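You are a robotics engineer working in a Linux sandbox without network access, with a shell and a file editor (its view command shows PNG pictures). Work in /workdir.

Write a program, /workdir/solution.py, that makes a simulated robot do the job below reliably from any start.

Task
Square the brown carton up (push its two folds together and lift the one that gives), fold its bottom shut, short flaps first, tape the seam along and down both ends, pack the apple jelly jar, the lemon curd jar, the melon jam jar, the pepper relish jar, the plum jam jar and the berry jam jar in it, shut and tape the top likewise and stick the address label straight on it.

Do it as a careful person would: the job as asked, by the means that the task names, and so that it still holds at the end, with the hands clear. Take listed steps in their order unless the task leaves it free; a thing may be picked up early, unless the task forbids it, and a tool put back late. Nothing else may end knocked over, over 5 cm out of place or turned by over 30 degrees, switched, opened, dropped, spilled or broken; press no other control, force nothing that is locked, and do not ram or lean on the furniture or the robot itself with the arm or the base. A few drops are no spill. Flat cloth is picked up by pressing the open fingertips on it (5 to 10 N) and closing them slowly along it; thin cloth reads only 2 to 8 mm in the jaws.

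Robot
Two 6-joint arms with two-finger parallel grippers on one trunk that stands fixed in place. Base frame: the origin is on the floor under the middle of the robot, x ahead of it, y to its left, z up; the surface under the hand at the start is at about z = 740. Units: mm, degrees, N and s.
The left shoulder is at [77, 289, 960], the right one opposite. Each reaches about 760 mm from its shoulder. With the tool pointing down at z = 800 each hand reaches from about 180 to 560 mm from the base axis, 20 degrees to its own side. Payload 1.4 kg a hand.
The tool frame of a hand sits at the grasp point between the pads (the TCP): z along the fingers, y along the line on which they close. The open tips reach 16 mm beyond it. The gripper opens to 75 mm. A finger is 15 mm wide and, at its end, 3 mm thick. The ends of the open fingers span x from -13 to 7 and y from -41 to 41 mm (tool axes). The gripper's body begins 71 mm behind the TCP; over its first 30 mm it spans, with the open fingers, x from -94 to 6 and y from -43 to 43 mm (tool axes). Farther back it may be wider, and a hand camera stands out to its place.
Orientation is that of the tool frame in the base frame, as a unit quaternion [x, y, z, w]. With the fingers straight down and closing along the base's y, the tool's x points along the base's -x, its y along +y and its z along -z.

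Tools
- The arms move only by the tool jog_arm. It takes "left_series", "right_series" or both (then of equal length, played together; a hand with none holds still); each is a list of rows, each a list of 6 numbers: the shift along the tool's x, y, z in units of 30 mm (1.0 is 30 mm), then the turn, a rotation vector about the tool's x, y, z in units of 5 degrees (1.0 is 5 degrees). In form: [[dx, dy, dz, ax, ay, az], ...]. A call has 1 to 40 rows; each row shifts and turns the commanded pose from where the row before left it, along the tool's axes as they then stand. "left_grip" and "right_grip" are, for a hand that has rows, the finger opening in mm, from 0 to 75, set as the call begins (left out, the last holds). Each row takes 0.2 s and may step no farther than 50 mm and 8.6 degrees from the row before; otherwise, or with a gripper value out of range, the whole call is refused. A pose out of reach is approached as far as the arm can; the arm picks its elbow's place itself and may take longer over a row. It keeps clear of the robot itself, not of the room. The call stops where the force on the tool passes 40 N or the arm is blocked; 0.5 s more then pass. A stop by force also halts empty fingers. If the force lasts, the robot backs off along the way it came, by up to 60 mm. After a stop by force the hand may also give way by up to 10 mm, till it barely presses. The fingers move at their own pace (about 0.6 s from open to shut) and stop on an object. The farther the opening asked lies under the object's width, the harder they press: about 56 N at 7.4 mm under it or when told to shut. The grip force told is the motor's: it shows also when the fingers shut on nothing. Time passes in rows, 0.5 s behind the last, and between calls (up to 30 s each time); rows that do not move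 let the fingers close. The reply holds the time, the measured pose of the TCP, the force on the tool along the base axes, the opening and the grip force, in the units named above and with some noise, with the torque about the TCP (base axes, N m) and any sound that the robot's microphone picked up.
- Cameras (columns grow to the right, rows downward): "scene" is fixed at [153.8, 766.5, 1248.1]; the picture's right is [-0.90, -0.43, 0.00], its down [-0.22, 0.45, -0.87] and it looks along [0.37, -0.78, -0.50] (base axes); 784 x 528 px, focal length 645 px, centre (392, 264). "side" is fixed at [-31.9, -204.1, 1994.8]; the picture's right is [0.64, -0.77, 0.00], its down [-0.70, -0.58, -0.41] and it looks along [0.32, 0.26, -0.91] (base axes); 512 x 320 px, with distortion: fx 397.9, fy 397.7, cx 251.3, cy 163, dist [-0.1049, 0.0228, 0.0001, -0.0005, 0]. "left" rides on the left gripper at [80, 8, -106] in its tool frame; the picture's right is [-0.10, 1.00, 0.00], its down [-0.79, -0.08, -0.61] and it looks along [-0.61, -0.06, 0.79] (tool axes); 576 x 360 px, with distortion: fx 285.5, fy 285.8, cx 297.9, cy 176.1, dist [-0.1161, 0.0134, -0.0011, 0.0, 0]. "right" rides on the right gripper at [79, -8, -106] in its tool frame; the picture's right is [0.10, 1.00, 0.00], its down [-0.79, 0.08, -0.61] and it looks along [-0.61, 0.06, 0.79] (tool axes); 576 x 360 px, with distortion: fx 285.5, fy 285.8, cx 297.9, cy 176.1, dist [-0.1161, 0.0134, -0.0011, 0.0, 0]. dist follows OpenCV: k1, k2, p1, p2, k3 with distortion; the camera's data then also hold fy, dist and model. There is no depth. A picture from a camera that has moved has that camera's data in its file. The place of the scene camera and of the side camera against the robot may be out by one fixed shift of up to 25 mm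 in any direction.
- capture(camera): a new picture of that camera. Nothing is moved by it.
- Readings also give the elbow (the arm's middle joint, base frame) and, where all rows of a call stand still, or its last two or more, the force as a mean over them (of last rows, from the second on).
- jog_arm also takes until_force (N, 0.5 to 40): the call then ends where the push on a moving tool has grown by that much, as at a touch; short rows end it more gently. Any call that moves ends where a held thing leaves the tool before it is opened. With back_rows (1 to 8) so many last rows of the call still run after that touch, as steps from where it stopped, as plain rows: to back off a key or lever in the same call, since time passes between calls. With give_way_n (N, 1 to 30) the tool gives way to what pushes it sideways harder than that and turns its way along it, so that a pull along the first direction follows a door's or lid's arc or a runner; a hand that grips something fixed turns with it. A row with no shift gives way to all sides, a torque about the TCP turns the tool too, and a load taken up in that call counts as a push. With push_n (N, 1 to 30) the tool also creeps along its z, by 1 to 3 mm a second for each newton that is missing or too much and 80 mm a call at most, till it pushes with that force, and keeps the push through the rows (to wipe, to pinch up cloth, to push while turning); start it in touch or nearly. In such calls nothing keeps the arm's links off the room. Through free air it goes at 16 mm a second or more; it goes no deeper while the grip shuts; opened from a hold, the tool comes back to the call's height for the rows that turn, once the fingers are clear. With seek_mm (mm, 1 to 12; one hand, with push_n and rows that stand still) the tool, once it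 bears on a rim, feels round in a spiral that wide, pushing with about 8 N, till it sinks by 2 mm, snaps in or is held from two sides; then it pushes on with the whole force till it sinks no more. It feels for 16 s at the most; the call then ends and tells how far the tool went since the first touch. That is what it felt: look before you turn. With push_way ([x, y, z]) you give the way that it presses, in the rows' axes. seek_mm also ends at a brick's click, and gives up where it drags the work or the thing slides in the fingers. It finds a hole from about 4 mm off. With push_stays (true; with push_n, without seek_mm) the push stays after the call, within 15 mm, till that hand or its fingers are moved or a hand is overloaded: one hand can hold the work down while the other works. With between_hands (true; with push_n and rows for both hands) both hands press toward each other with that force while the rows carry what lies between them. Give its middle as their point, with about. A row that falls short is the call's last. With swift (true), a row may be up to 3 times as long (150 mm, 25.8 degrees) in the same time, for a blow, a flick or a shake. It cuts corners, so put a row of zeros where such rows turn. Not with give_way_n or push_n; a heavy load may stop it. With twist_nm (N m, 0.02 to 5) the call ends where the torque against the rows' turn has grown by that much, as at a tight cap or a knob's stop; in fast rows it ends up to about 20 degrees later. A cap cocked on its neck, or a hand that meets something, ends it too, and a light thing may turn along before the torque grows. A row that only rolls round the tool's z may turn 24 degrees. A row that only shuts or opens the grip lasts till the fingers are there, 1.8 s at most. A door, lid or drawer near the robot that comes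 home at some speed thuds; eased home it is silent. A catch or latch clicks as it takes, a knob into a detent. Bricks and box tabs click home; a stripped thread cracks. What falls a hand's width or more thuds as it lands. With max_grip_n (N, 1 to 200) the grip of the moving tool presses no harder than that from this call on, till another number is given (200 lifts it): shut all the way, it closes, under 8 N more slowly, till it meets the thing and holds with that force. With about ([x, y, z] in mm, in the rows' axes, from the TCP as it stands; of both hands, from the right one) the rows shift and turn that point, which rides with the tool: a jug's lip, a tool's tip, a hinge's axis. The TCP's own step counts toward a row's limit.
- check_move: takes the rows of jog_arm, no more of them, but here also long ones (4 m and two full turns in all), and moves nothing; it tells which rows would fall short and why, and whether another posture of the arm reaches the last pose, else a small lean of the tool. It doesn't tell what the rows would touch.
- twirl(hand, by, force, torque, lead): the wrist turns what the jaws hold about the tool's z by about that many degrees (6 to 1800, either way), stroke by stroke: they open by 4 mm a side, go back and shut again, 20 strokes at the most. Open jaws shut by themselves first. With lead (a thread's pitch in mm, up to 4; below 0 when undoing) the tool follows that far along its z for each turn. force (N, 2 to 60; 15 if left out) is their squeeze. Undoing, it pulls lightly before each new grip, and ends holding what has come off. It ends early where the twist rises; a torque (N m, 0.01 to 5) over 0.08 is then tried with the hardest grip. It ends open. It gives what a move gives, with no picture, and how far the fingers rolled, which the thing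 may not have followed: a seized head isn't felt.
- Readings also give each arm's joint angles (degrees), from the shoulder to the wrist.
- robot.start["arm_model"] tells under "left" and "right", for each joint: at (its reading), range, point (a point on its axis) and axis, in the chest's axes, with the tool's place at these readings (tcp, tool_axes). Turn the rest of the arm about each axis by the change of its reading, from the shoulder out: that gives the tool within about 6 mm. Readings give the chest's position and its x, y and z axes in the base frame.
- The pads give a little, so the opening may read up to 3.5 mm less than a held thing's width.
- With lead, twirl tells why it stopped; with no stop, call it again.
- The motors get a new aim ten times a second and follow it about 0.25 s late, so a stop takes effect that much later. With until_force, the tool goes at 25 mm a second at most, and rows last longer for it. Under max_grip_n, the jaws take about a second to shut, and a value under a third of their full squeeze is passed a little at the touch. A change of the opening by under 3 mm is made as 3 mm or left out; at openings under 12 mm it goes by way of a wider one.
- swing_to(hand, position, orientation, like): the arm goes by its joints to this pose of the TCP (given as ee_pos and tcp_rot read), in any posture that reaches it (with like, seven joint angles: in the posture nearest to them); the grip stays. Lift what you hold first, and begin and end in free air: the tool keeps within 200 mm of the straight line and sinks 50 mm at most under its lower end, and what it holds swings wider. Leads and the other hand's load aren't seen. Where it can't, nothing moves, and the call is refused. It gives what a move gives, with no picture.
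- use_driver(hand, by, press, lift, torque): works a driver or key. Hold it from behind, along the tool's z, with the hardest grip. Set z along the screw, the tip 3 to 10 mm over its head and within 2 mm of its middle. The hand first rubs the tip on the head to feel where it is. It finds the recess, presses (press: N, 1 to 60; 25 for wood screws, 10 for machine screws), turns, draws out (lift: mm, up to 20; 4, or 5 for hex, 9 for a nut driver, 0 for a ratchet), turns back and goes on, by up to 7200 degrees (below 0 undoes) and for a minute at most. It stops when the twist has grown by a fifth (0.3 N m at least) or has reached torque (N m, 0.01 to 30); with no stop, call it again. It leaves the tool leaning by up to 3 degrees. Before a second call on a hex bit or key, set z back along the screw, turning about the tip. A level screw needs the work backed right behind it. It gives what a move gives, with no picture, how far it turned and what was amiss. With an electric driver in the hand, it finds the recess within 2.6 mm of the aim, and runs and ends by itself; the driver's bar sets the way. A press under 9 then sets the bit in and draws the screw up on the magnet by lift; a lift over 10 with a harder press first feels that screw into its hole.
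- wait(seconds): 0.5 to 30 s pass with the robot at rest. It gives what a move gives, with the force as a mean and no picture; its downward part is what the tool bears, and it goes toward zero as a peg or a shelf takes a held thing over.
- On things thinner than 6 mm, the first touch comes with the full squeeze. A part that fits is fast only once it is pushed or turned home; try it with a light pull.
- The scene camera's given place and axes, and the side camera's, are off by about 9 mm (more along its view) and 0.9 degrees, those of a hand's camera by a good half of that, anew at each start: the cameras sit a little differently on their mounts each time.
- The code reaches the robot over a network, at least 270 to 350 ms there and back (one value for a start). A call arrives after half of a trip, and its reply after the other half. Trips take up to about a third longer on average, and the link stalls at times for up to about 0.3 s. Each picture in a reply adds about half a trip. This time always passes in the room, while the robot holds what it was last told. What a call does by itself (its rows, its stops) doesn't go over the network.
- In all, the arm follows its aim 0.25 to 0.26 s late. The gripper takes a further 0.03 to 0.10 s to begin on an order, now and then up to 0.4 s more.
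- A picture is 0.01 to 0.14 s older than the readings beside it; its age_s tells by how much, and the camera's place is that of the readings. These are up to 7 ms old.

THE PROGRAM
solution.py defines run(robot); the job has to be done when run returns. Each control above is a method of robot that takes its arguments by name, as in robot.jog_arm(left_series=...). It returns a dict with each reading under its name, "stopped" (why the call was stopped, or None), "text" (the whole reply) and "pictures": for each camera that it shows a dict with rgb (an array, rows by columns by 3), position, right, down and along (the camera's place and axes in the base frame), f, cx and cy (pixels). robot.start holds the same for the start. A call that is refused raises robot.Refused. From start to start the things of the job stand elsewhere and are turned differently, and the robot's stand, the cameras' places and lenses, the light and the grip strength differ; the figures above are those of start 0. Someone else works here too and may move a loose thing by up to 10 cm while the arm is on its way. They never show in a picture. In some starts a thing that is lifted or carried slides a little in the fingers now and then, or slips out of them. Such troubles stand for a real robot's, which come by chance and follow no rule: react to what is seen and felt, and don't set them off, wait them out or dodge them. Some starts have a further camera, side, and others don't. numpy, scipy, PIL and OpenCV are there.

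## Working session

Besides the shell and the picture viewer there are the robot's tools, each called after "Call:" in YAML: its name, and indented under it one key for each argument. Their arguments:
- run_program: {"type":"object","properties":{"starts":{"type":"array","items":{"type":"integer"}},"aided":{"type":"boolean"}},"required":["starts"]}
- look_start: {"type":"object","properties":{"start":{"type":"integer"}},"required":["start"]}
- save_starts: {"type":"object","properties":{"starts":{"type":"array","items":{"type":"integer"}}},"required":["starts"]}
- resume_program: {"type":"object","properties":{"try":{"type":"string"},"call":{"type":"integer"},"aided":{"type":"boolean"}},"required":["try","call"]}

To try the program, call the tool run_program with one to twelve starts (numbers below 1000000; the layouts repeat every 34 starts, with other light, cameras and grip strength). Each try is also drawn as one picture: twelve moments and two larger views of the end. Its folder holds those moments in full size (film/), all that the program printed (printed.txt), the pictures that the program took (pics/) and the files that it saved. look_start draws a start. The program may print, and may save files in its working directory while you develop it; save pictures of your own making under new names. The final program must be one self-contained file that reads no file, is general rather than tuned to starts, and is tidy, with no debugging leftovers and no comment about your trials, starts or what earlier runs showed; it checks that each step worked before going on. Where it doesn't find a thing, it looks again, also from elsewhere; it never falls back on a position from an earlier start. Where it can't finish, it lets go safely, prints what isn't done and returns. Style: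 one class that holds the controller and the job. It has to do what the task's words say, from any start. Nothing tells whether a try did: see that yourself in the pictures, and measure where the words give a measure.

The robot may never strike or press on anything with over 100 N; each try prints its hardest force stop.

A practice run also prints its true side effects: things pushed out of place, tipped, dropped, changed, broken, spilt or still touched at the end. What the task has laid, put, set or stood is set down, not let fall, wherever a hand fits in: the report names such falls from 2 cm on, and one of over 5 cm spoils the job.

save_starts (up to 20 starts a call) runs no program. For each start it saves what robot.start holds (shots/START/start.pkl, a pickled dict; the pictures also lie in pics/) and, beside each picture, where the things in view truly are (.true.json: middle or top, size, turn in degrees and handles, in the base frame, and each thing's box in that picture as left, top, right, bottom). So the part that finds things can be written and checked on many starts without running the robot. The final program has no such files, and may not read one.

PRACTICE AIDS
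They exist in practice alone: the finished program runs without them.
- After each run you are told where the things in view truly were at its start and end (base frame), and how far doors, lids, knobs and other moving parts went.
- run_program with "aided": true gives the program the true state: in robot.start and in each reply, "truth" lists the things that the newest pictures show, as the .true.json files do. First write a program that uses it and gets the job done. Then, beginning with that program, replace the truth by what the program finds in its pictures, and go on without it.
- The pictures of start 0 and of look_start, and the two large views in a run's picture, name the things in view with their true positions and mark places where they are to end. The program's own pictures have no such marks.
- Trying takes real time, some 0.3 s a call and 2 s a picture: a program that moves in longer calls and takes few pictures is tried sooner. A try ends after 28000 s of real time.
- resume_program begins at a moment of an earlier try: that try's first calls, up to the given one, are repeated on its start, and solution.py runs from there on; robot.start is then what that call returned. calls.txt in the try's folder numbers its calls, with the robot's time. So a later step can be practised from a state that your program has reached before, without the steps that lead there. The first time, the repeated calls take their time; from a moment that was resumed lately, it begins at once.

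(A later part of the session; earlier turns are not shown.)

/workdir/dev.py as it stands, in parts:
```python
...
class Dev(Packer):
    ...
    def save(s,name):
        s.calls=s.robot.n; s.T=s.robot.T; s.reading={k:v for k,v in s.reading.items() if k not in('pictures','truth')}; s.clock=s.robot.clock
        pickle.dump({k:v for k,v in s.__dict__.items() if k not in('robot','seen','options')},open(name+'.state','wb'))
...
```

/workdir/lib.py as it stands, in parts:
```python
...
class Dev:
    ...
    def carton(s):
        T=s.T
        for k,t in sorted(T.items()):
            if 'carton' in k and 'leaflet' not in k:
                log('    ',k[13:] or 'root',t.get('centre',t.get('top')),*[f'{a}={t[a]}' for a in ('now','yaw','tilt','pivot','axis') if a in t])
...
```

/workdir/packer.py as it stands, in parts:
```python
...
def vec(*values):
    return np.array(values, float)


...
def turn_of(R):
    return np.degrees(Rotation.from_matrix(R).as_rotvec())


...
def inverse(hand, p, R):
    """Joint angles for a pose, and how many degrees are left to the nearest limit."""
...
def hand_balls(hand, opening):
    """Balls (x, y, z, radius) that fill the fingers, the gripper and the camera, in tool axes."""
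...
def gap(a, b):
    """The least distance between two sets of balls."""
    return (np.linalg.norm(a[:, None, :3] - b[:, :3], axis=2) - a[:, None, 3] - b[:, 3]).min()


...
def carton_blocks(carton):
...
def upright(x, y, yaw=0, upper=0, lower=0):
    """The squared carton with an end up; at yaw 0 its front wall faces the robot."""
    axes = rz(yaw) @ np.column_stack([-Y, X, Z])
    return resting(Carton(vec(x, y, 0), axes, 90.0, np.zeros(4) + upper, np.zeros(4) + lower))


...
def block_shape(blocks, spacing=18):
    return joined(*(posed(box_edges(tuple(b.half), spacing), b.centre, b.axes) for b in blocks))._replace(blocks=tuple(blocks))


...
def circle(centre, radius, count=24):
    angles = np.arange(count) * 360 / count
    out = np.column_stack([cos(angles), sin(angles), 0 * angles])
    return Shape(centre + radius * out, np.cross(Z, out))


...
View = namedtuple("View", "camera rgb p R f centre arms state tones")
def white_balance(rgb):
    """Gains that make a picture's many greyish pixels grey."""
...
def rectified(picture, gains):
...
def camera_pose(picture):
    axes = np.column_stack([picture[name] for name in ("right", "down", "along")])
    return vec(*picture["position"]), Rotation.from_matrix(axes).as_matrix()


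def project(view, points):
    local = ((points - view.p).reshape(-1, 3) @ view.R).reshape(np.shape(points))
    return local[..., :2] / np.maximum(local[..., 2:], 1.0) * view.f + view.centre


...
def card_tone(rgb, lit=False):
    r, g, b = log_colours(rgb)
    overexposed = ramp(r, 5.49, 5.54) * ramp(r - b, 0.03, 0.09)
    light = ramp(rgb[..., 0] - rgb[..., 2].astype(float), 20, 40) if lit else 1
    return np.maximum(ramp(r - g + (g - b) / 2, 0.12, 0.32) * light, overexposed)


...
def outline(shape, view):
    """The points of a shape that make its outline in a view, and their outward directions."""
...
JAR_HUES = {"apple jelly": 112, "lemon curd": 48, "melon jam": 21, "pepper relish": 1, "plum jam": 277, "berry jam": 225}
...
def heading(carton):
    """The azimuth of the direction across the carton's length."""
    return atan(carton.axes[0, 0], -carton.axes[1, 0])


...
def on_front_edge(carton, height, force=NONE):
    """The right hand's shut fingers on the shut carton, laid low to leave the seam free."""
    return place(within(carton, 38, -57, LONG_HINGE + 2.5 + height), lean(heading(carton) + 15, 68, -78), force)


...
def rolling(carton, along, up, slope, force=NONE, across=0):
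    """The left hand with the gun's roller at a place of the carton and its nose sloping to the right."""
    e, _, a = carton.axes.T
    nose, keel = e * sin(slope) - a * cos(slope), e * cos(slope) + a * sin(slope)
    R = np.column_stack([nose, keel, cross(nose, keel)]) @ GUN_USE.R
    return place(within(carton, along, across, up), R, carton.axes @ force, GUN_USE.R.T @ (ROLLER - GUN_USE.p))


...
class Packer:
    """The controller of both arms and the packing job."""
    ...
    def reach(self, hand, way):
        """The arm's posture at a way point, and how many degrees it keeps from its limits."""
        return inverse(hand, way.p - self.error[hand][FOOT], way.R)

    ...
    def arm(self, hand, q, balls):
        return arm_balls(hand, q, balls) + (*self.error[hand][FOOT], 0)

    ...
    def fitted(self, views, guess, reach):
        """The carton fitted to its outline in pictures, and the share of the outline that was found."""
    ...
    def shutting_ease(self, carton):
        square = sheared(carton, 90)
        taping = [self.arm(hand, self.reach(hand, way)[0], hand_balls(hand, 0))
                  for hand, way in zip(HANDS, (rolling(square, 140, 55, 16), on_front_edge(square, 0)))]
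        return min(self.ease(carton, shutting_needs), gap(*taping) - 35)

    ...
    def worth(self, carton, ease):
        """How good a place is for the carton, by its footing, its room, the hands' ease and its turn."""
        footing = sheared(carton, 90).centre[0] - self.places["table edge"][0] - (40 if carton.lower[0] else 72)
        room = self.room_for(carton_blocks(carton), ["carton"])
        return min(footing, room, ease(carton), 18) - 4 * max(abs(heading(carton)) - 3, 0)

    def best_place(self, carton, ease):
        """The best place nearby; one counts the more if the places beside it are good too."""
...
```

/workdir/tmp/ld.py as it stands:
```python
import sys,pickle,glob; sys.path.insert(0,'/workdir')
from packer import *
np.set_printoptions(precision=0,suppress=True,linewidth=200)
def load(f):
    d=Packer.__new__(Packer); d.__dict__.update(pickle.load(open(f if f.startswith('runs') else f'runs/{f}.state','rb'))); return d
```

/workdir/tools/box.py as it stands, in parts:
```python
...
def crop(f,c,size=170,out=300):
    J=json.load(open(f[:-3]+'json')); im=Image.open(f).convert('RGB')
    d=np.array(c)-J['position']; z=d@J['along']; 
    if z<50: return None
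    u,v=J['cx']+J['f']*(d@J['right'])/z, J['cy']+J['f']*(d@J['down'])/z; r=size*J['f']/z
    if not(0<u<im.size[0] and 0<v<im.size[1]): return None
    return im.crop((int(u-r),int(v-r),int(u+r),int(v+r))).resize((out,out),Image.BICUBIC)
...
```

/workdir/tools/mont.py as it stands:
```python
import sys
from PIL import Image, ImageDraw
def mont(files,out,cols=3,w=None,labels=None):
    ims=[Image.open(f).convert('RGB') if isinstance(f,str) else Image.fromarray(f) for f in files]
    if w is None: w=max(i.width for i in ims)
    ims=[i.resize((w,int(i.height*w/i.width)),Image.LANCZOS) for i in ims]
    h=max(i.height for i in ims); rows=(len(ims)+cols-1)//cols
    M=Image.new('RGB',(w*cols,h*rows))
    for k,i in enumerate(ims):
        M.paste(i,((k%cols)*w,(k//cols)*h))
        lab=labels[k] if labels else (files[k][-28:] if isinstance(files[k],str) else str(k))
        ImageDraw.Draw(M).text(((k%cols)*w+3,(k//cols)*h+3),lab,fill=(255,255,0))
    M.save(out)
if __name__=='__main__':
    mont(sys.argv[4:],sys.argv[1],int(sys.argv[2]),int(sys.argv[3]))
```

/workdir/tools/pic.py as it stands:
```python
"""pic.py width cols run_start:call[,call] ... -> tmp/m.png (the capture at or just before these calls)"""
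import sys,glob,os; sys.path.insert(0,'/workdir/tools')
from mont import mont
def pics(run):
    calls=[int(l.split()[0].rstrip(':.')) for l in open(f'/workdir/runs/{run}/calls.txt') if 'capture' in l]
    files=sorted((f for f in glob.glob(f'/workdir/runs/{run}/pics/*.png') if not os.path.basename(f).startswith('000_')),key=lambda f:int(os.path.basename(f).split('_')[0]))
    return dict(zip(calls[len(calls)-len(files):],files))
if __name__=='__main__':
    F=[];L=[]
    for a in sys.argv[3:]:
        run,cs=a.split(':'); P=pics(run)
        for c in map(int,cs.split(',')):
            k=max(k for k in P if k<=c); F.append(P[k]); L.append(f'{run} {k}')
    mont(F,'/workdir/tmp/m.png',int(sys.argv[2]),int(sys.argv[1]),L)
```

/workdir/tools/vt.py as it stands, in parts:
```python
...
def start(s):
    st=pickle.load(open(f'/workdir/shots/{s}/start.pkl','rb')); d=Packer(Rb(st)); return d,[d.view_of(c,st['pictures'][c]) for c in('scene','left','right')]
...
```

```bash
cd /workdir && cat src/36_vision*.py | head -230; ls runs/129_start123/pics | head -8; cat runs/129_start123/pics/844_right.json 2>/dev/null | head -c 600
```

```text
# ---------------------------------------------------------------- pictures

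# A picture freed of distortion, with its camera's pose, focal length and centre, the balls of the
# arms that may hide things in it, what the camera's pose is reckoned from, and its tones so far.
View = namedtuple("View", "camera rgb p R f centre arms state tones")


def white_balance(rgb):
    """Gains that make a picture's many greyish pixels grey."""
    colours = log_colours(rgb)[:, ::4, ::4].reshape(3, -1).T
    colours = colours[(colours.min(1) > 3.3) & (colours.max(1) < 5.4)]
    chroma, cast = colours - colours.mean(1, keepdims=True), np.zeros(3)
    for width in (0.15, 0.1, 0.08, 0.08):
        cast = np.average(chroma, axis=0, weights=np.exp(-((chroma - cast) ** 2).sum(1) / (2 * width ** 2)))
    return np.exp(-cast * (1, 0.4, 1))


def rectified(picture, gains):
    f, centre = float(picture["f"]), vec(picture["cx"], picture["cy"])
    rgb = np.clip(picture["rgb"] * np.where(picture["rgb"] > 248, 1, gains), 0, 255).round().astype(np.uint8, order="C")
    if picture.get("dist") is not None:
        lens, plain = (vec([f, 0, centre[0]], [0, fy, centre[1]], [0, 0, 1]) for fy in (picture.get("fy", f), f))
        maps = cv2.initUndistortRectifyMap(lens, vec(*picture["dist"]), None, plain, rgb.shape[1::-1], cv2.CV_32FC1)
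        rgb = cv2.remap(rgb, *maps, cv2.INTER_CUBIC, borderMode=cv2.BORDER_REPLICATE)
    return rgb, f, centre


def camera_pose(picture):
    axes = np.column_stack([picture[name] for name in ("right", "down", "along")])
    return vec(*picture["position"]), Rotation.from_matrix(axes).as_matrix()


def project(view, points):
    local = ((points - view.p).reshape(-1, 3) @ view.R).reshape(np.shape(points))
    return local[..., :2] / np.maximum(local[..., 2:], 1.0) * view.f + view.centre


def sample(image, pixels):
    spots = np.clip(pixels, -9, 9999).reshape(-1, pixels.shape[-2], 2).astype(np.float32)
    values = cv2.remap(image, spots, None, cv2.INTER_LINEAR, borderMode=cv2.BORDER_REPLICATE)
    return values.reshape(pixels.shape[:-1] + image.shape[2:])


def visible(view, points):
    """Which points lie in the picture and are not hidden by an arm."""
    pixels = project(view, points)
    inside = ((pixels > 4) & (pixels < np.array(view.rgb.shape[1::-1]) - 5)).all(1)
    rays, to = unit(points - view.p), view.arms[:, :3] - view.p
    depth = rays @ to.T
    hidden = ((to * to).sum(1) - depth ** 2 < view.arms[:, 3] ** 2) & (depth > 0)
    return inside & ~(hidden & (depth < np.linalg.norm(points - view.p, axis=1)[:, None])).any(1)


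def ramp(value, low, high):
    return np.clip((value - low) / (high - low), 0, 1).astype(np.float32)


def log_colours(rgb):
    return np.moveaxis(np.log(cv2.GaussianBlur(rgb.astype(np.float32), (0, 0), 0.8) + 6), 2, 0)


# Tones tell for each pixel, from 0 to 1, how much it looks like the inside of an outline.

def card_tone(rgb, lit=False):
    r, g, b = log_colours(rgb)
    overexposed = ramp(r, 5.49, 5.54) * ramp(r - b, 0.03, 0.09)
    light = ramp(rgb[..., 0] - rgb[..., 2].astype(float), 20, 40) if lit else 1
    return np.maximum(ramp(r - g + (g - b) / 2, 0.12, 0.32) * light, overexposed)


def lit_card_tone(rgb):
    return card_tone(rgb, lit=True)


def pale_tone(rgb):
    colours = log_colours(rgb) - vec(0.05, 0, -0.05)[:, None, None]
    return ramp(colours.max(0) - colours.min(0), 0.3, 0.1)


def white_tone(rgb):
    darkest = log_colours(rgb).min(0)
    return ramp(darkest - ndimage.maximum_filter(darkest, 31), -0.42, -0.22) * ramp(darkest, 4.2, 4.6)


def red_tone(rgb):
    r, g, b = log_colours(rgb)
    return ramp(r - g - np.maximum(g - b, 0), 0.08, 0.3)


def green_tone(rgb):
    r, g, b = log_colours(rgb)
    return ramp(g - (2 * r + b) / 3, 0.04, 0.1)


def tone_at(view, tone, pixels):
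    if tone not in view.tones:
        view.tones[tone] = np.uint8(tone(view.rgb) * 255)
    return sample(view.tones[tone], pixels) / np.float32(255)


def outline(shape, view):
    """The points of a shape that make its outline in a view, and their outward directions."""
    if not shape.blocks:
        index, outward = np.arange(len(shape.points)), np.cross(shape.along, Z)
        return index, outward
    index = np.tile(np.arange(len(shape.points)), 2)
    outward = np.cross(shape.along, unit(shape.points - view.p))
    outward = np.vstack([outward, -outward]) / (np.linalg.norm(outward, axis=1)[index, None] + 1e-6)
    for by, wanted in ((0.4, False), (-2.5, True), (3, False), (7, False)):
        keep = hits(view.p, shape.points[index] + by * outward, shape.blocks) == wanted
        index, outward = index[keep], outward[keep]
    return index, outward


def search(views, tone, shape, pivot, reach, step, turns=(0,)):
    """How well a shape's outline fits the pictures at each shift and turn about a pivot: the share
    of it that has the right tones on its two sides, and the x, y and turn for each of these."""
    xs, ys = (np.arange(-r, r + step / 2, step) for r in np.broadcast_to(reach, 2))
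    shifts = np.stack(np.meshgrid(xs, ys, [0], indexing="ij"), -1).reshape(-1, 1, 3)
    score, count = np.zeros((2, len(turns), len(shifts)))
    for view in views:
        index, outward = outline(shape, view)
        thin = slice(None, None, 1 + len(index) // 60)
        points, outward = shape.points[index][thin], outward[thin]
        rows, columns = np.mgrid[:view.rgb.shape[0]:6, :view.rgb.shape[1]:6]
        rays = np.column_stack([np.column_stack([columns.ravel(), rows.ravel()]) - view.centre, np.full(rows.size, view.f)])
        clear = visible(view, view.p + unit(rays) @ view.R.T * np.linalg.norm(pivot - view.p))
        clear = np.pad(clear.reshape(rows.shape)[1:-1, 1:-1], 1).astype(np.float32)
        for k, angle in enumerate(turns if len(points) else ()):
            inner, outer = (project(view, (points + outward * by - pivot) @ rz(angle).T + pivot + shifts)
                            for by in (-0.7 * step - 1, 0.7 * step + 1))
            seen = np.minimum(sample(clear, inner / 6), sample(clear, outer / 6))
            score[k] += (seen * tone_at(view, tone, inner) * (1 - tone_at(view, tone, outer))).mean(1)
            count[k] += seen.mean(1)
    places = np.stack(np.meshgrid(turns, xs, ys, indexing="ij"), -1)[..., [1, 2, 0]]
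    return (score / (count + 0.15 * len(views) ** 0.5)).reshape(places.shape[:3]), places


def peaks(score, places, count):
    """The best places of a search that are not next to a better one, with their scores."""
    tops = (score == ndimage.maximum_filter(score, 5)) & (score > 0)
    order = np.argsort(-score[tops])[:count]
    return list(zip(places[tops][order], score[tops][order]))


def snap(view, tone, shape, reach):
    """Find the edges near a shape's outline: the points' numbers, the edge's pixel and normal for
    each of them, and how many points were looked for."""
    index, outward = outline(shape, view)
    keep = visible(view, shape.points[index])
    index, outward = index[keep], outward[keep]
    if not len(index):
        return index, np.zeros((0, 2)), np.zeros((0, 2)), 0
    points = shape.points[index]
    pixels = project(view, points)
    normals = unit((project(view, points + shape.along[index]) - pixels)[:, ::-1] * (1, -1) + 1e-9)
    normals *= np.sign(((project(view, points + outward) - pixels) * normals).sum(1))[:, None]
    steps = np.arange(-reach - 4, reach + 4.1, 0.5)
    across = pixels[:, None] + steps[:, None] * normals[:, None]
    inside = ndimage.uniform_filter1d(tone_at(view, tone, across), 5, axis=1)
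    colour = np.mean([sample(view.rgb, across + normals[:, None, ::-1] * (by, -by)) for by in (-1, 0, 1)], axis=0)
    colour = ndimage.gaussian_filter1d(np.sqrt(colour + 4), 1.2, axis=1)
    slope = np.linalg.norm(colour[:, 10:-6] - colour[:, 6:-10], axis=2)
    gate = np.maximum(inside[:, 3:-13] - inside[:, 13:-3], 0)
    crest = slope == ndimage.maximum_filter1d(slope, 3, axis=1)
    best = (crest * gate * np.sqrt(slope) * np.exp(-(steps[8:-8] / reach) ** 2 / 2))[:, 1:-1].argmax(1) + 1
    rows = np.arange(len(index))
    a, b, c = (slope[rows, best + k] for k in (-1, 0, 1))
    offset = steps[8:-8][best] + np.clip((a - c) / np.minimum(a - 2 * b + c, -1e-6), -1, 1) / 4
    found = (gate[rows, best] > 0.3) & crest[rows, best]
    return index[found], (pixels + offset[:, None] * normals)[found], normals[found], len(index)


def misfit(view, points, edges):
    """By how many pixels the points of a shape miss the edges that were found for them."""
    index, pixels, normals, _ = edges
    return ((project(view, points[index]) - pixels) * normals).sum(1)


def finger_shift(views, edges):
    """How many pixels a finger lies from where its edges are expected in all pictures of its hand."""
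    slopes = np.array([np.gradient(cv2.GaussianBlur(np.sqrt(view.rgb.astype(np.float32)), (0, 0), 0.8), axis=(1, 0))
                       for view in views])
    across = [np.tensordot(unit((b - a)[::-1] * (1, -1)), slopes, (0, 1)) for a, b in edges]
    strengths = [np.median(np.linalg.norm(slope, axis=-1), axis=0).astype(np.float32) for slope in across]
    best = np.zeros(2)
    for steps in (np.arange(-30, 31), np.arange(-1.5, 1.6, 0.125)):
        shifts = best + vec(*product(steps, steps))
        best = shifts[np.prod([sample(strength, np.linspace(a, b, 20) + shifts[:, None]).mean(1)
                               for strength, (a, b) in zip(strengths, edges)], axis=0).argmax()]
    return best


def colours_at(views, points):
    return np.vstack([sample(view.rgb, project(view, points))[visible(view, points)] for view in views])


def hue_share(colours, own):
    """The share of colours that have a hue. Overexposure turns warm hues toward yellow."""
    hue, saturation, value = cv2.cvtColor(np.float32(colours[None] / 255), cv2.COLOR_RGB2HSV)[0].T
    fits = np.maximum(abs(wrap(hue - own)) < 8 + own / 15, 0.7 * ((value > 0.97) & (own < hue) & (hue < min(own + 32, 64))))
    return np.average(fits, weights=ramp(saturation, 0.08, 0.5) + 0.03)


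def slits_to_the_left(views, flat):
    """The flat carton's place, or that turned by half, whichever has the dark slits where they belong."""
    def lightness(turned):
        slits = placed(FLAT_SLITS, *turned).points
        shades = [colours_at(views, slits + rz(turned[2]) @ Y * by) for by in range(-4, 5)]
        return min(shade.mean() for shade in shades) / max(shade.mean() for shade in shades) if all(map(len, shades)) else 0.85
    return min((flat, flat + (0, 0, 180)), key=lightness)


def adjust(misses, values, mean, spread, scale, rounds=2):
    """The values that make the misses small, with little heed to those far beyond scale, and
    that keep within their spread of their mean."""
    free = np.flatnonzero(spread)
    values = np.array(values, float)
    for _ in range(rounds):
        now = misses(values)
        slopes = np.array([(misses(values + 0.01 * spread[k] * (np.arange(len(values)) == k)) - now) * 100
                           for k in free]).T
        away, step = (values - mean)[free] / spread[free], np.zeros(len(free))
        for tolerance in (3 * scale, 2 * scale, scale, scale, scale):
            weighted = slopes.T / (tolerance ** 2 + (now + slopes @ step) ** 2)
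            step = -np.linalg.solve(weighted @ slopes + np.eye(len(free)), weighted @ now + away)
        values[free] += step * spread[free]
    return values
000_left.json
000_left.png
000_right.json
000_right.png
000_scene.json
000_scene.png
000_side.json
000_side.png
```

```bash
cd /workdir && cat > tmp/chk.py <<'E'
import sys,json; sys.path.insert(0,'/workdir'); sys.path.insert(0,'/workdir/tools')
from packer import *
from pic import pics
from PIL import Image
np.set_printoptions(precision=1,suppress=True,linewidth=200)
run='129_start123'; P=pics(run)
def pic(f):
    d=json.load(open(f[:-4]+'.json')); d['rgb']=np.array(Image.open(f).convert('RGB')); return d
def view(c):
    f=P[c]; cam=f.split('_')[-1][:-4]; g=white_balance(pic(f'/workdir/runs/{run}/pics/000_{cam}.png')['rgb']); d=pic(f)
    rgb,fo,ce=rectified(d,g); p,R=camera_pose(d); return View(cam,rgb,p,R,fo,ce,np.array([[0,0,-999.,1]]),None,{})
s=Packer.__new__(Packer); ims=[]
for c in (801,805,844,845):
    v=view(c); g=upright(381,73,-3,90,90)
    k,share=s.fitted([v],g,36); print(c,k.centre,round(heading(k),1),k.upper,round(share,2))
    im=(v.rgb*(0.35+0.65*card_tone(v.rgb)[...,None])).astype(np.uint8).copy()
    sh=block_shape(carton_blocks(k)); idx,_=outline(sh,v)
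    for x,y in project(v,sh.points[idx]): cv2.circle(im,(int(x),int(y)),1,(0,0,255),-1)
    ims.append(cv2.resize(im,(640,400)))
Image.fromarray(np.vstack([np.hstack(ims[:2]),np.hstack(ims[2:])])).save('tmp/m1.png')
k=sorted(P); print([ (c,P[c].split('_')[-1][:2]) for c in k if c>840])
E
python tmp/chk.py; python tools/pic.py 520 3 129_start123:890,891,935,936,1160,1161
```

```text
801 [386.6  69.2 793.5] -4.7 [90. 90. 90. 90.] 0.63
805 [386.1  68.1 793.5] -4.7 [88.3 90.  90.  87.5] 0.75
844 [387.1  73.3 793.5] -4.5 [90. 90. 90. 90.] 0.78
845 [382.3  43.4 793.5] -2.6 [90. 90. 90. 90.] 0.48
[(844, 'ri'), (845, 'sc'), (847, 'le'), (885, 'le'), (888, 'le'), (901, 'ri'), (902, 'sc'), (904, 'le'), (944, 'le'), (948, 'ri'), (949, 'sc'), (951, 'le'), (990, 'le'), (994, 'le'), (1009, 'ri'), (1010, 'sc'), (1013, 'le'), (1054, 'le'), (1058, 'ri'), (1059, 'sc'), (1061, 'le'), (1100, 'le'), (1104, 'ri'), (1105, 'sc'), (1109, 'le'), (1149, 'le'), (1153, 'ri'), (1154, 'sc'), (1156, 'le')]
```

View /workdir/tmp/m1.png

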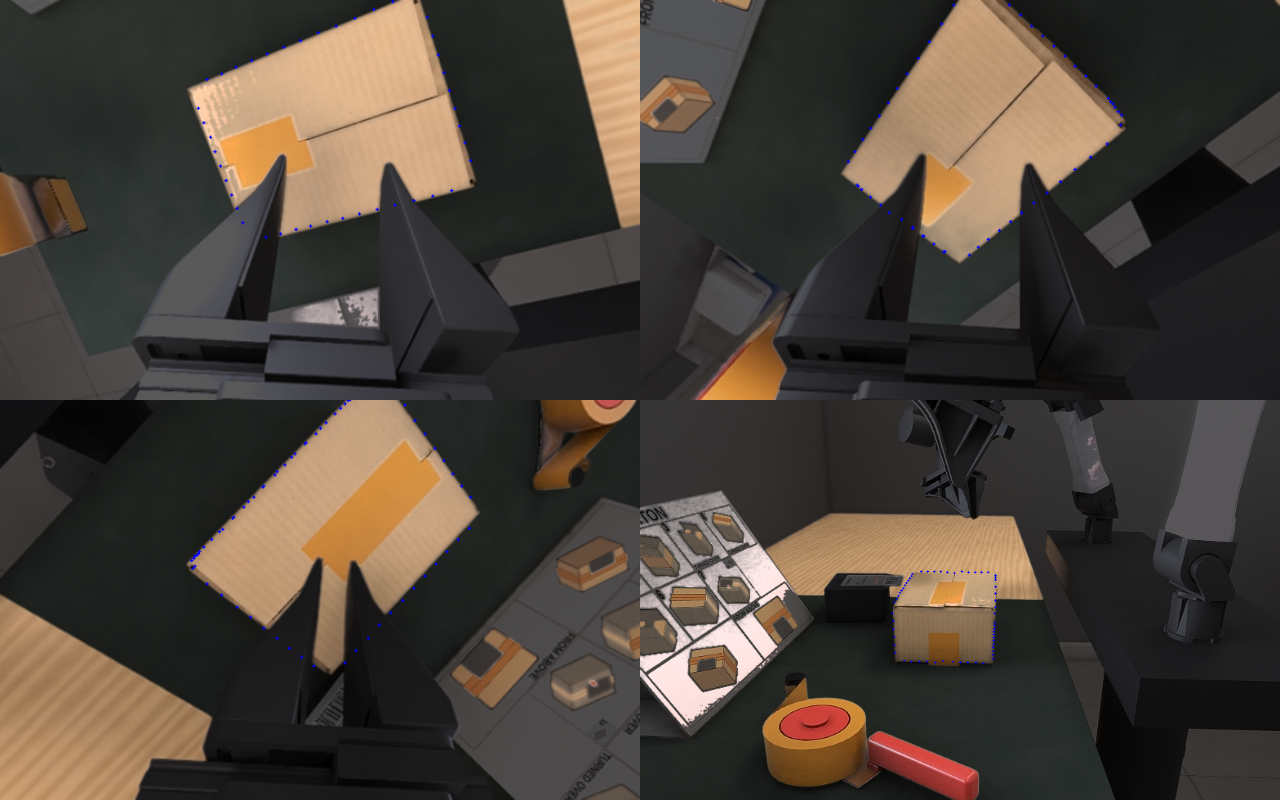

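View /workdir/tmp/m.png

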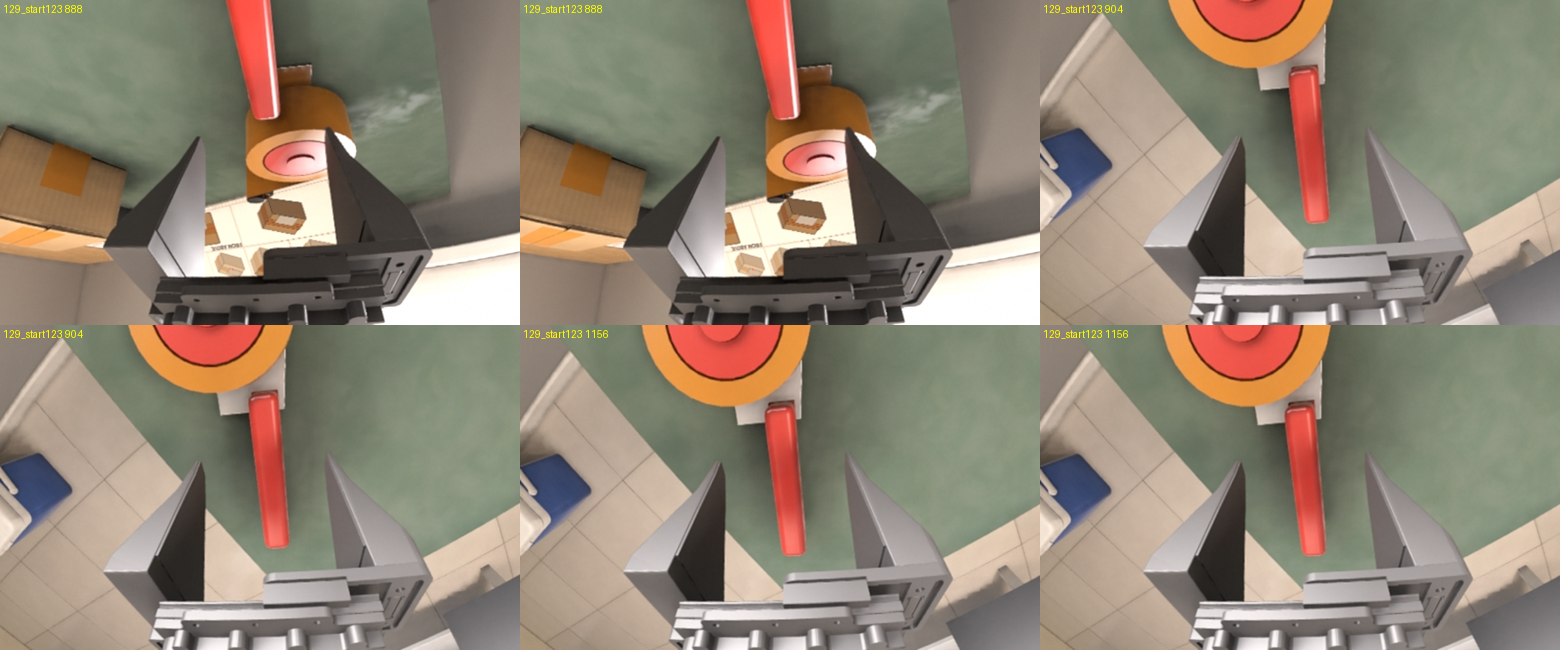

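```bash
cd /workdir && cat > solution.py <<'E'
def run(robot):
    print(robot.start["text"])
    for c in ("scene","left","right","side"):
        try:
            r=robot.capture(camera=c)
            for t in r.get("truth") or []:
                if t["name"] in ("red tape gun","brown carton inside","plum jam jar","address label","label feeder") or "top flap" in t["name"]: print(c,t["name"],t["centre"],t.get("yaw"),t.get("now"))
        except Exception as e: print(e)
E
```

```text
(no output)
```

Call:
resume_program:
  try: "129_start115"
  call: 174
  aided: true

```text
start 115: the program ran to its end; ended at 428 s after 4 calls; force stops 0; side effects: parcel label feed is still touched; picture: runs/130_start115/film.png
truly, at the start (base frame, mm): brown carton middle [505.0, 239.0, 742.0], turned -126.0 degrees; apple jelly jar middle [523.0, -91.0, 761.0], turned -99.0 degrees; brown carton inside top [469.0, 266.0, 818.0], turned -126.0 degrees; lemon curd jar middle [316.0, -167.0, 761.0], turned 134.0 degrees; melon jam jar middle [368.0, -53.0, 761.0], turned -84.0 degrees; pepper relish jar middle [404.0, -157.0, 761.0], turned -46.0 degrees; plum jam jar middle [694.0, 64.0, 761.0], turned -57.0 degrees; berry jam jar middle [485.0, -170.0, 761.0], turned -86.0 degrees; address label middle [637.0, -102.0, 815.0], turned -64.0 degrees; brown carton back bottom flap middle [345.0, 170.0, 751.0], turned to 0.0 degrees (shut 90.0, open 0.0); brown carton right bottom flap middle [330.0, 144.0, 744.0], turned to -0.0 degrees (shut 90.0, open 0.0); brown carton back wall middle [417.0, 118.0, 751.0], turned to 178.0 degrees (shut 90.0, open 0.0); brown carton right wall middle [399.0, 93.0, 744.0], turned to 2.0 degrees (shut 90.0,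 open 0.0); brown carton right top flap middle [468.0, 44.0, 744.0], turned to -0.0 degrees (shut 90.0, open 0.0); brown carton back top flap middle [489.0, 66.0, 751.0], turned to 0.0 degrees (shut 90.0, open 0.0); brown carton front bottom flap middle [433.0, 292.0, 742.0], turned to 0.0 degrees (shut 90.0, open 0.0)
truly, at the end (base frame, mm): brown carton middle [505.0, 239.0, 742.0], turned -126.0 degrees; apple jelly jar middle [329.0, -496.0, 761.0], turned -147.0 degrees; brown carton inside top [469.0, 266.0, 818.0], turned -126.0 degrees; lemon curd jar middle [413.0, -583.0, 761.0], turned 104.0 degrees; melon jam jar middle [328.0, -578.0, 761.0], turned -134.0 degrees; pepper relish jar middle [409.0, -499.0, 761.0], turned -137.0 degrees; plum jam jar middle [721.0, 13.0, 761.0], turned -57.0 degrees; berry jam jar middle [415.0, -412.0, 761.0], turned 164.0 degrees; address label middle [637.0, -102.0, 815.0], turned -64.0 degrees; label feeder middle [660.0, -90.0, 777.0], turned -64.0 degrees; carton leaflet middle [913.0, 62.0, 873.0], turned -100.0 degrees; brown carton front top flap middle [577.0, 187.0, 742.0], turned to 0.0 degrees (shut 90.0, open 0.0); brown carton back top flap middle [489.0, 66.0, 751.0], turned to 0.0 degrees (shut 90.0, open 0.0); brown carton left top flap middle [591.0, 214.0, 748.0], turned to 0.0 degrees (shut 90.0, open 0.0); brown carton right top flap middle [468.0, 44.0, 744.0], turned to -0.0 degrees (shut 90.0, open 0.0); brown carton left wall middle [523.0, 264.0, 748.0], turned to 2.0 degrees (shut 90.0, open 0.0)
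truly, parts that move: brown carton back bottom flap turns from 90 (shut) to 0 (open) degrees: 0 at the start, 0 to 0 on the way, 0 at the end; brown carton right bottom flap turns from 90 (shut) to 0 (open) degrees: -0 at the start, -0 to -0 on the way, -0 at the end; brown carton back wall turns from 90 (shut) to 0 (open) degrees: 178 at the start, 178 to 178 on the way, 178 at the end; brown carton right wall turns from 90 (shut) to 0 (open) degrees: 2 at the start, 2 to 2 on the way, 2 at the end; brown carton right top flap turns from 90 (shut) to 0 (open) degrees: -0 at the start, -0 to -0 on the way, -0 at the end; brown carton back top flap turns from 90 (shut) to 0 (open) degrees: 0 at the start, 0 to 0 on the way, 0 at the end; brown carton front bottom flap turns from 90 (shut) to 0 (open) degrees: 0 at the start, 0 to 0 on the way, 0 at the end; brown carton left bottom flap turns from 90 (shut) to 0 (open) degrees: 0 at the start, 0 to 0 on the way, 0 at the end
clock: 425.5
left_ee_pos: [729.7, -3.3, 848.0]
left_tcp_rot: [0.063, 0.83, -0.07, 0.55]
left_ft_force: [-5.3, 3.6, 8.4]
left_mean force: [-5.83, 3.28, 8.41]
left_ft_torque: [-0.2, 0.17, -0.02]
left_opening: 74.9
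left_grasp_force: 0.1
left_joint angles: [27.1, 82.9, 0.0, 23.3, 7.1, 104.3, 9.0]
left_elbow: [310.9, 171.8, 992.9]
right_ee_pos: [315.8, -343.0, 990.1]
right_tcp_rot: [0.079, 0.996, 0.028, -0.019]
right_ft_force: [-0.1, -0.5, -0.4]
right_mean force: [-0.01, -0.28, -1.06]
right_ft_torque: [-0.04, -0.04, -0.05]
right_opening: 63.8
right_grasp_force: 0.0
right_joint angles: [-11.0, 9.1, 0.0, 93.0, 80.5, 87.1, -2.0]
right_elbow: [120.0, -312.0, 1221.0]
left joints allow a turn about the tool's z of: [20.0, -110.0]
chest position: [-0.2, -0.0, 960.1]
chest axes: [[1.0, 0.0, 0.0002], [0.0, 1.0, 0.0], [-0.0002, 0.0, 1.0]]
'centre'
'centre'
'centre'
'centre'
```

Call:
resume_program:
  try: "129_start123"
  call: 824
  aided: true

```text
start 123: the program ran to its end; ended at 2219 s after 4 calls; force stops 0; side effects: parcel back top is still touched; parcel gun is still touched; picture: runs/131_start123/film.png
truly, at the start (base frame, mm): brown carton middle [321.0, 271.0, 742.0], turned -67.0 degrees; apple jelly jar middle [234.0, -20.0, 761.0], turned 175.0 degrees; brown carton inside top [280.0, 254.0, 818.0], turned -67.0 degrees; lemon curd jar middle [243.0, -105.0, 761.0], turned -3.0 degrees; melon jam jar middle [602.0, 97.0, 761.0], turned 95.0 degrees; pepper relish jar middle [349.0, -92.0, 761.0], turned 101.0 degrees; plum jam jar middle [385.0, -13.0, 761.0], turned 91.0 degrees; berry jam jar middle [454.0, -82.0, 761.0], turned -96.0 degrees; address label middle [542.0, -65.0, 815.0], turned -86.0 degrees; brown carton left wall middle [309.0, 299.0, 748.0], turned to 2.0 degrees (shut 90.0, open 0.0); brown carton front top flap middle [402.0, 306.0, 742.0], turned to 0.0 degrees (shut 90.0, open 0.0); brown carton left top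 flap middle [387.0, 332.0, 748.0], turned to 0.0 degrees (shut 90.0, open 0.0); brown carton back wall middle [380.0, 134.0, 751.0], turned to 178.0 degrees (shut 90.0, open 0.0); brown carton back top flap middle [462.0, 169.0, 751.0], turned to 0.0 degrees (shut 90.0, open 0.0); brown carton left bottom flap middle [231.0, 265.0, 748.0], turned to 0.0 degrees (shut 90.0, open 0.0); brown carton front bottom flap middle [239.0, 236.0, 742.0], turned to 0.0 degrees (shut 90.0, open 0.0)
truly, at the end (base frame, mm): brown carton middle [459.0, 69.0, 792.0], turned -92.0 degrees; pepper relish jar middle [351.0, -4.0, 769.0], turned 81.0 degrees; address label middle [542.0, -65.0, 815.0], turned -87.0 degrees; brown carton back top flap middle [343.0, 67.0, 843.0], turned to 90.1 degrees (shut 90.0, open 0.0); brown carton back wall middle [305.0, 69.0, 792.0], turned to 92.6 degrees (shut 90.0, open 0.0); brown carton right top flap middle [378.0, 0.0, 839.0], turned to 89.8 degrees (shut 90.0, open 0.0); red tape gun middle [419.0, 234.0, 963.0], turned -89.0 degrees; brown carton right wall middle [378.0, -38.0, 792.0], turned to 87.4 degrees (shut 90.0, open 0.0); brown carton front top flap middle [421.0, 71.0, 843.0], turned to 90.0 degrees (shut 90.0, open 0.0); brown carton back bottom flap middle [343.0, 67.0, 742.0], turned to 90.0 degrees (shut 90.0, open 0.0); brown carton left top flap middle [386.0, 138.0, 839.0], turned to 89.8 degrees (shut 90.0, open 0.0); brown carton front bottom flap middle [421.0, 71.0, 742.0], turned to 90.0 degrees (shut 90.0, open 0.0); brown carton left wall middle [386.0, 176.0, 792.0], turned to 87.4 degrees (shut 90.0, open 0.0); label feeder middle [568.0, -63.0, 777.0], turned -87.0 degrees; carton leaflet middle [757.0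, 193.0, 873.0], turned -93.0 degrees
truly, parts that move: brown carton left wall turns from 90 (shut) to 0 (open) degrees: 2 at the start, 2 to 100.8 on the way, 87.4 at the end; brown carton front top flap turns from 90 (shut) to 0 (open) degrees: 0 at the start, -0.9 to 90.3 on the way, 90 at the end; brown carton left top flap turns from 90 (shut) to 0 (open) degrees: 0 at the start, -2.3 to 129 on the way, 89.8 at the end; brown carton back wall turns from 90 (shut) to 0 (open) degrees: 178 at the start, 79.2 to 178 on the way, 92.6 at the end; brown carton back top flap turns from 90 (shut) to 0 (open) degrees: 0 at the start, -2 to 90.4 on the way, 90.1 at the end; brown carton left bottom flap turns from 90 (shut) to 0 (open) degrees: 0 at the start, 0 to 134.1 on the way, 89.7 at the end; brown carton front bottom flap turns from 90 (shut) to 0 (open) degrees: 0 at the start, -2.1 to 90.3 on the way, 90 at the end; brown carton right bottom flap turns from 90 (shut) to 0 (open) degrees: -0 at the start, -0.5 to 124.2 on the way, 89.7 at the end
clock: 2216.8
left_ee_pos: [430.4, 299.9, 973.1]
left_tcp_rot: [-0.28, 0.644, -0.464, 0.539]
left_ft_force: [1.1, 0.0, 5.1]
left_mean force: [0.36, -0.05, 5.57]
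left_ft_torque: [-0.69, 0.15, 0.01]
left_opening: 21.8
left_grasp_force: 58.4
left_joint angles: [-21.4, 9.8, 0.0, 160.5, -81.2, 51.4, 64.8]
left_elbow: [119.8, 324.1, 1220.1]
right_ee_pos: [303.1, 33.9, 855.0]
right_tcp_rot: [-0.581, 0.589, -0.297, 0.476]
right_ft_force: [0.6, -1.7, 6.8]
right_mean force: [1.12, -2.79, 7.52]
right_ft_torque: [-0.1, -0.18, -0.07]
right_opening: 0.0
right_grasp_force: 44.6
right_joint angles: [75.8, 31.5, 0.0, 128.6, -28.7, 145.9, -40.3]
right_elbow: [99.1, -146.9, 1185.1]
left joints allow a turn about the tool's z of: [130.0, -20.0]
chest position: [-0.1, -0.1, 959.8]
chest axes: [[1.0, 0.0, 0.0001], [0.0, 1.0, 0.0], [-0.0001, 0.0, 1.0]]
'centre'
'centre'
'centre'
side address label [542.0, -65.0, 815.0] -87.0 None
side brown carton back top flap [343.0, 67.0, 843.0] None 90.1
side brown carton right top flap [378.0, 0.0, 839.0] None 89.8
side red tape gun [419.0, 234.0, 963.0] -89.0 None
side brown carton front top flap [421.0, 71.0, 843.0] None 90.0
side brown carton left top flap [386.0, 138.0, 839.0] None 89.8
side label feeder [568.0, -63.0, 777.0] -87.0 None
```

```bash
cd /workdir && cp tmp/solution_129.py solution.py && grep -h '!!' runs/12[2-8]_start*/log.txt | sed -E "s/^ +!! [0-9]+ //; s/'heard[^']*'//g; s/-?[0-9]+(\.[0-9]+)?/N/g" | cut -c1-330 | sort | uniq -c | sort -rn | head -16; python - <<'E'
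from packer import *
np.set_printoptions(precision=1,suppress=True)
R=Rotation.from_quat([-0.28,0.644,-0.464,0.539]).as_matrix(); p=vec(430.4,299.9,973.1)
print(inverse('left',p,R))
c=upright(381,70,-2,90,90); w=rolling(c,-132,36,50); print(inverse('left',w.p,w.R),w.p,turn_of(R@w.R.T),p+R@w.at,w.p+w.R@w.at)
for st in ((140,84,20),(140,55,16),(136,2,15),(121,2,15),(121,42,15)):
    w=rolling(c,*st); print(st,inverse('left',w.p,w.R))
E
```

```text
    629  []
     62  ['the right forearm leant on something, up to N N']
     17 stopped in row N (right hand): the held thing left the tool; the commanded pose is now the measured one []
      5  ["right hand out of reach, approached as far as the arm can: row N (row N: the arm would meet the robot's body; short by N mm and N degrees)"]
      4 stopped in row N (left hand): the held thing left the tool; the commanded pose is now the measured one []
      3 stopped in row N (right hand): the force on the tool passed its limit at N N (the readings are from after the stop); th []
      2 stopped in row N (left hand): the arm was blocked; the commanded pose is now the measured one []
      2  ['right hand out of reach, approached as far as the arm can: row N (row N: the arm would meet the other arm; short by N mm and N degrees)']
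      2  ["right hand out of reach, approached as far as the arm can: row N (row N: the arm can't take that pose from this posture; short by N mm and N degrees)"]
      1  ['left hand out of reach, approached as far as the arm can: row N (row N: the arm would meet the other arm; short by N mm and N degrees)']
      1  ["right hand out of reach, approached as far as the arm can: row N (row N: the arm would meet the robot's body; short by N mm and N degrees)", ]
(array([-21.3,   9.8, 160.5, -81.2,  51.5,  64.8]), np.float64(6.843770924266892))
(array([-29.6, -15.6, 157.2, -38.5,  47.5,  42.1]), np.float64(17.80650021223542)) [398.4 338.2 987.9] [-15.5  -6.4  -2.6] [426.1 126.5 855.9] [385.6 201.9 829.5]
(140, 84, 20) (array([ 59.1,   1.5, 109.7,   0.9, 139.7,  37.9]), np.float64(38.252895671190316))
(140, 55, 16) (array([ 60.9,   6.2, 109.9,  -2.2, 142.2,  35.8]), np.float64(35.83695266031424))
(136, 2, 15) (array([ 60.9,  10. , 117.9, -13.7, 142.5,  35.1]), np.float64(35.546734802854616))
(121, 2, 15) (array([ 59.7,   7.4, 121.2, -15. , 141.3,  34.3]), np.float64(36.702619147805365))
(121, 42, 15) (array([ 59.7,   4.3, 114.9,  -5.7, 141.3,  34.3]), np.float64(36.702619147805365))
```

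```bash
cd /workdir && grep -A4 -H "would meet the other arm" runs/12[2-8]_start*/log.txt | cut -c1-250 | head -20; cat > tmp/chk.py <<'E'
import sys,glob; sys.path.insert(0,'/workdir'); sys.path.insert(0,'/workdir/tmp')
from ld import *
np.set_printoptions(precision=0,suppress=True,linewidth=200)
def g(s,c):
    r=s.arm('right',s.reach('right',on_front_edge(c,0))[0],hand_balls('right',0))
    return [round(gap(s.arm('left',s.reach('left',rolling(c,*st))[0],hand_balls('left',0)),r)) for st in ((140,55,16),(121,2,15),(121,42,15))]
out=[]
for f in sorted(glob.glob('/workdir/runs/12[678]_start*/18.state')+glob.glob('/workdir/runs/12[678]_start*/10.state')):
    s=load(f[14:-6]); out.append((g(s,s.carton),f[14:-6],s.carton.centre,round(heading(s.carton),1)))
for o in sorted(out,key=lambda o:o[0][1])[:14]: print(*o)
print(len(out),'median',np.median([o[0] for o in out],0))
s=load('128_start89/7'); s.packed=list(JAR_HUES)
for x,y,h in ((381,70,-2),(381,70,-4.5),(381,110,-2),(381,150,-2),(391,113,-1),(404,70,-3),(403,150,0),(408,76,-1)):
    c=upright(x,y,h,90,90); print((x,y,h),g(s,c),round(s.shutting_ease(c),1),round(s.worth(c,s.shutting_ease),1))
c=upright(381,70,-2); b=s.best_place(c,s.shutting_ease); print(b.centre,heading(b),s.worth(b,s.shutting_ease),g(s,b))
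E
timeout 100 python tmp/chk.py
```

```text
runs/122_start5/log.txt:   !! 983  ['left hand out of reach, approached as far as the arm can: row 3 (row 3: the arm would meet the other arm; short by 14.0 mm and 3.0 degrees)']
runs/122_start5/log.txt-   983 TROUBLE make room for the label a place was out of reach
runs/122_start5/log.txt-     at ['make_room_for_label:2141', 'shift:1728', 'slide:1581', 'move:1097', 'play:1085']
runs/122_start5/log.txt-   T trouble [411.4  82.6 791.9] yaw -0.2 tilt 0 corner 87.4 bt=90.3 ft=89.2 lb=89.7 lt=90.0 rt=90.0
runs/122_start5/log.txt-   J lem[-64. -43. -23.] app[-65.  27. -23.] pep[ 78. -30. -23.] mel[ 77.  47. -23.] ber[ -3. -31. -27.] plu[ -1.  48. -27.]
--
runs/123_start24/log.txt:   !! 115  ['right hand out of reach, approached as far as the arm can: row 20 (row 20: the arm would meet the other arm; short by 5.0 mm and 1.0 degrees)']
runs/123_start24/log.txt-       115 peel_label:2169 r [ 605.7 -107.9  870. ] miss [  7.8   1.9 -67. ] op 0.2
runs/123_start24/log.txt-   L  (array([ 636.5, -107.1,  846. ]), [76.0, 114.0, 0.0], -89.0, 35) tip [ 605.7 -107.9  870. ] op 0.2 F [0.3, 0.1, -2.9]
runs/123_start24/log.txt-END {'name': 'address label', 'centre': [635.0, -107.0, 846.0], 'size': [76.0, 114.0, 0.0], 'yaw': -89.0, 'tilt': 35, 'foot_top_z': [815.0, 878.0]} [ 605.7 -107.9  870. ]
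--
runs/123_start3/log.txt:   !! 117  ['right hand out of reach, approached as far as the arm can: row 24 (row 24: the arm would meet the other arm; short by 5.0 mm and 1.0 degrees)']
runs/123_start3/log.txt-       117 peel_label:2169 r [ 551.5 -107.1  869.3] miss [ -7.4  -5.  -67.7] op 0.4
runs/123_start3/log.txt-   L  (array([ 597. , -104.8,  844. ]), [76.0, 114.0, 0.0], -85.0, 30) tip [ 551.5 -107.1  869.3] op 0.4 F [-0.4, -1.4, -5.2]
runs/123_start3/log.txt-END {'name': 'address label', 'centre': [586.0, -102.0, 844.0], 'size': [76.0, 114.0, 0.0], 'yaw': -86.0, 'tilt': 30, 'foot_top_z': [815.0, 872.0]} [ 551.5 -107.1  869.3]
[77, 27, 58] 126_start11/10 [400. -46. 866.] 4.3
[58, 27, 58] 126_start11/18 [415.  48. 794.] 1.0
[72, 27, 58] 126_start13/10 [379. -13. 866.] 3.3
[56, 27, 58] 126_start13/18 [432.  57. 794.] 1.6
[77, 27, 58] 126_start14/10 [397. -48. 866.] 3.7
[55, 27, 57] 126_start14/18 [410.  78. 794.] -1.2
[77, 27, 58] 126_start15/10 [437. -40. 866.] 2.9
[55, 27, 58] 126_start15/18 [422.  55. 794.] 0.7
[74, 27, 58] 126_start16/10 [391. -47. 866.] 0.8
[54, 27, 58] 126_start16/18 [427.  50. 794.] -0.5
[77, 27, 58] 126_start19/10 [394. -71. 866.] 3.0
[76, 27, 58] 126_start22/10 [393. -37. 866.] 3.0
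[54, 27, 58] 126_start22/18 [420.  69. 794.] 1.9
[71, 27, 58] 126_start23/10 [383. -35. 866.] 2.7
59 median [71. 27. 58.]
(381, 70, -2) [53, 27, 50] 16.8 16.8
(381, 70, -4.5) [49, 27, 46] 14.0 8.0
(381, 110, -2) [51, 27, 48] 4.5 4.5
(381, 150, -2) [50, 27, 46] -44.4 -44.4
(391, 113, -1) [55, 27, 51] -7.6 -7.6
(404, 70, -3) [56, 27, 52] 16.9 5.8
(403, 150, 0) [58, 27, 53] -56.6 -56.6
(408, 76, -1) [59, 27, 56] 15.3 4.6
[355. -25. 866.] 1.0000000000000007 16.900171864591123 [60, 27, 55]
```

```bash
cd /workdir && python - <<'E'
import glob
from PIL import Image, ImageDraw
S=[113,114,116,117,118,119,120,121,122,124]; W=Image.new('RGB',(5*400,4*270))
for i,s in enumerate(S):
    f=sorted(glob.glob(f'runs/129_start{s}/film/*.png'))[-1]; im=Image.open(f).convert('RGB'); w,h=im.size
    a=im.crop((int(w*.3),int(h*.28),int(w*.86),int(h*.84))).resize((400,270)); ImageDraw.Draw(a).text((4,4),str(s),fill='yellow'); W.paste(a,(i%5*400,i//5*540))
    f=sorted(glob.glob(f'runs/129_start{s}/pics/*_right.png'),key=lambda f:int(f.split('/')[-1].split('_')[0]))[-1]
    W.paste(Image.open(f).convert('RGB').resize((400,270)),(i%5*400,i//5*540+270))
W.save('tmp/m.png')
E
```

```text
(no output)
```

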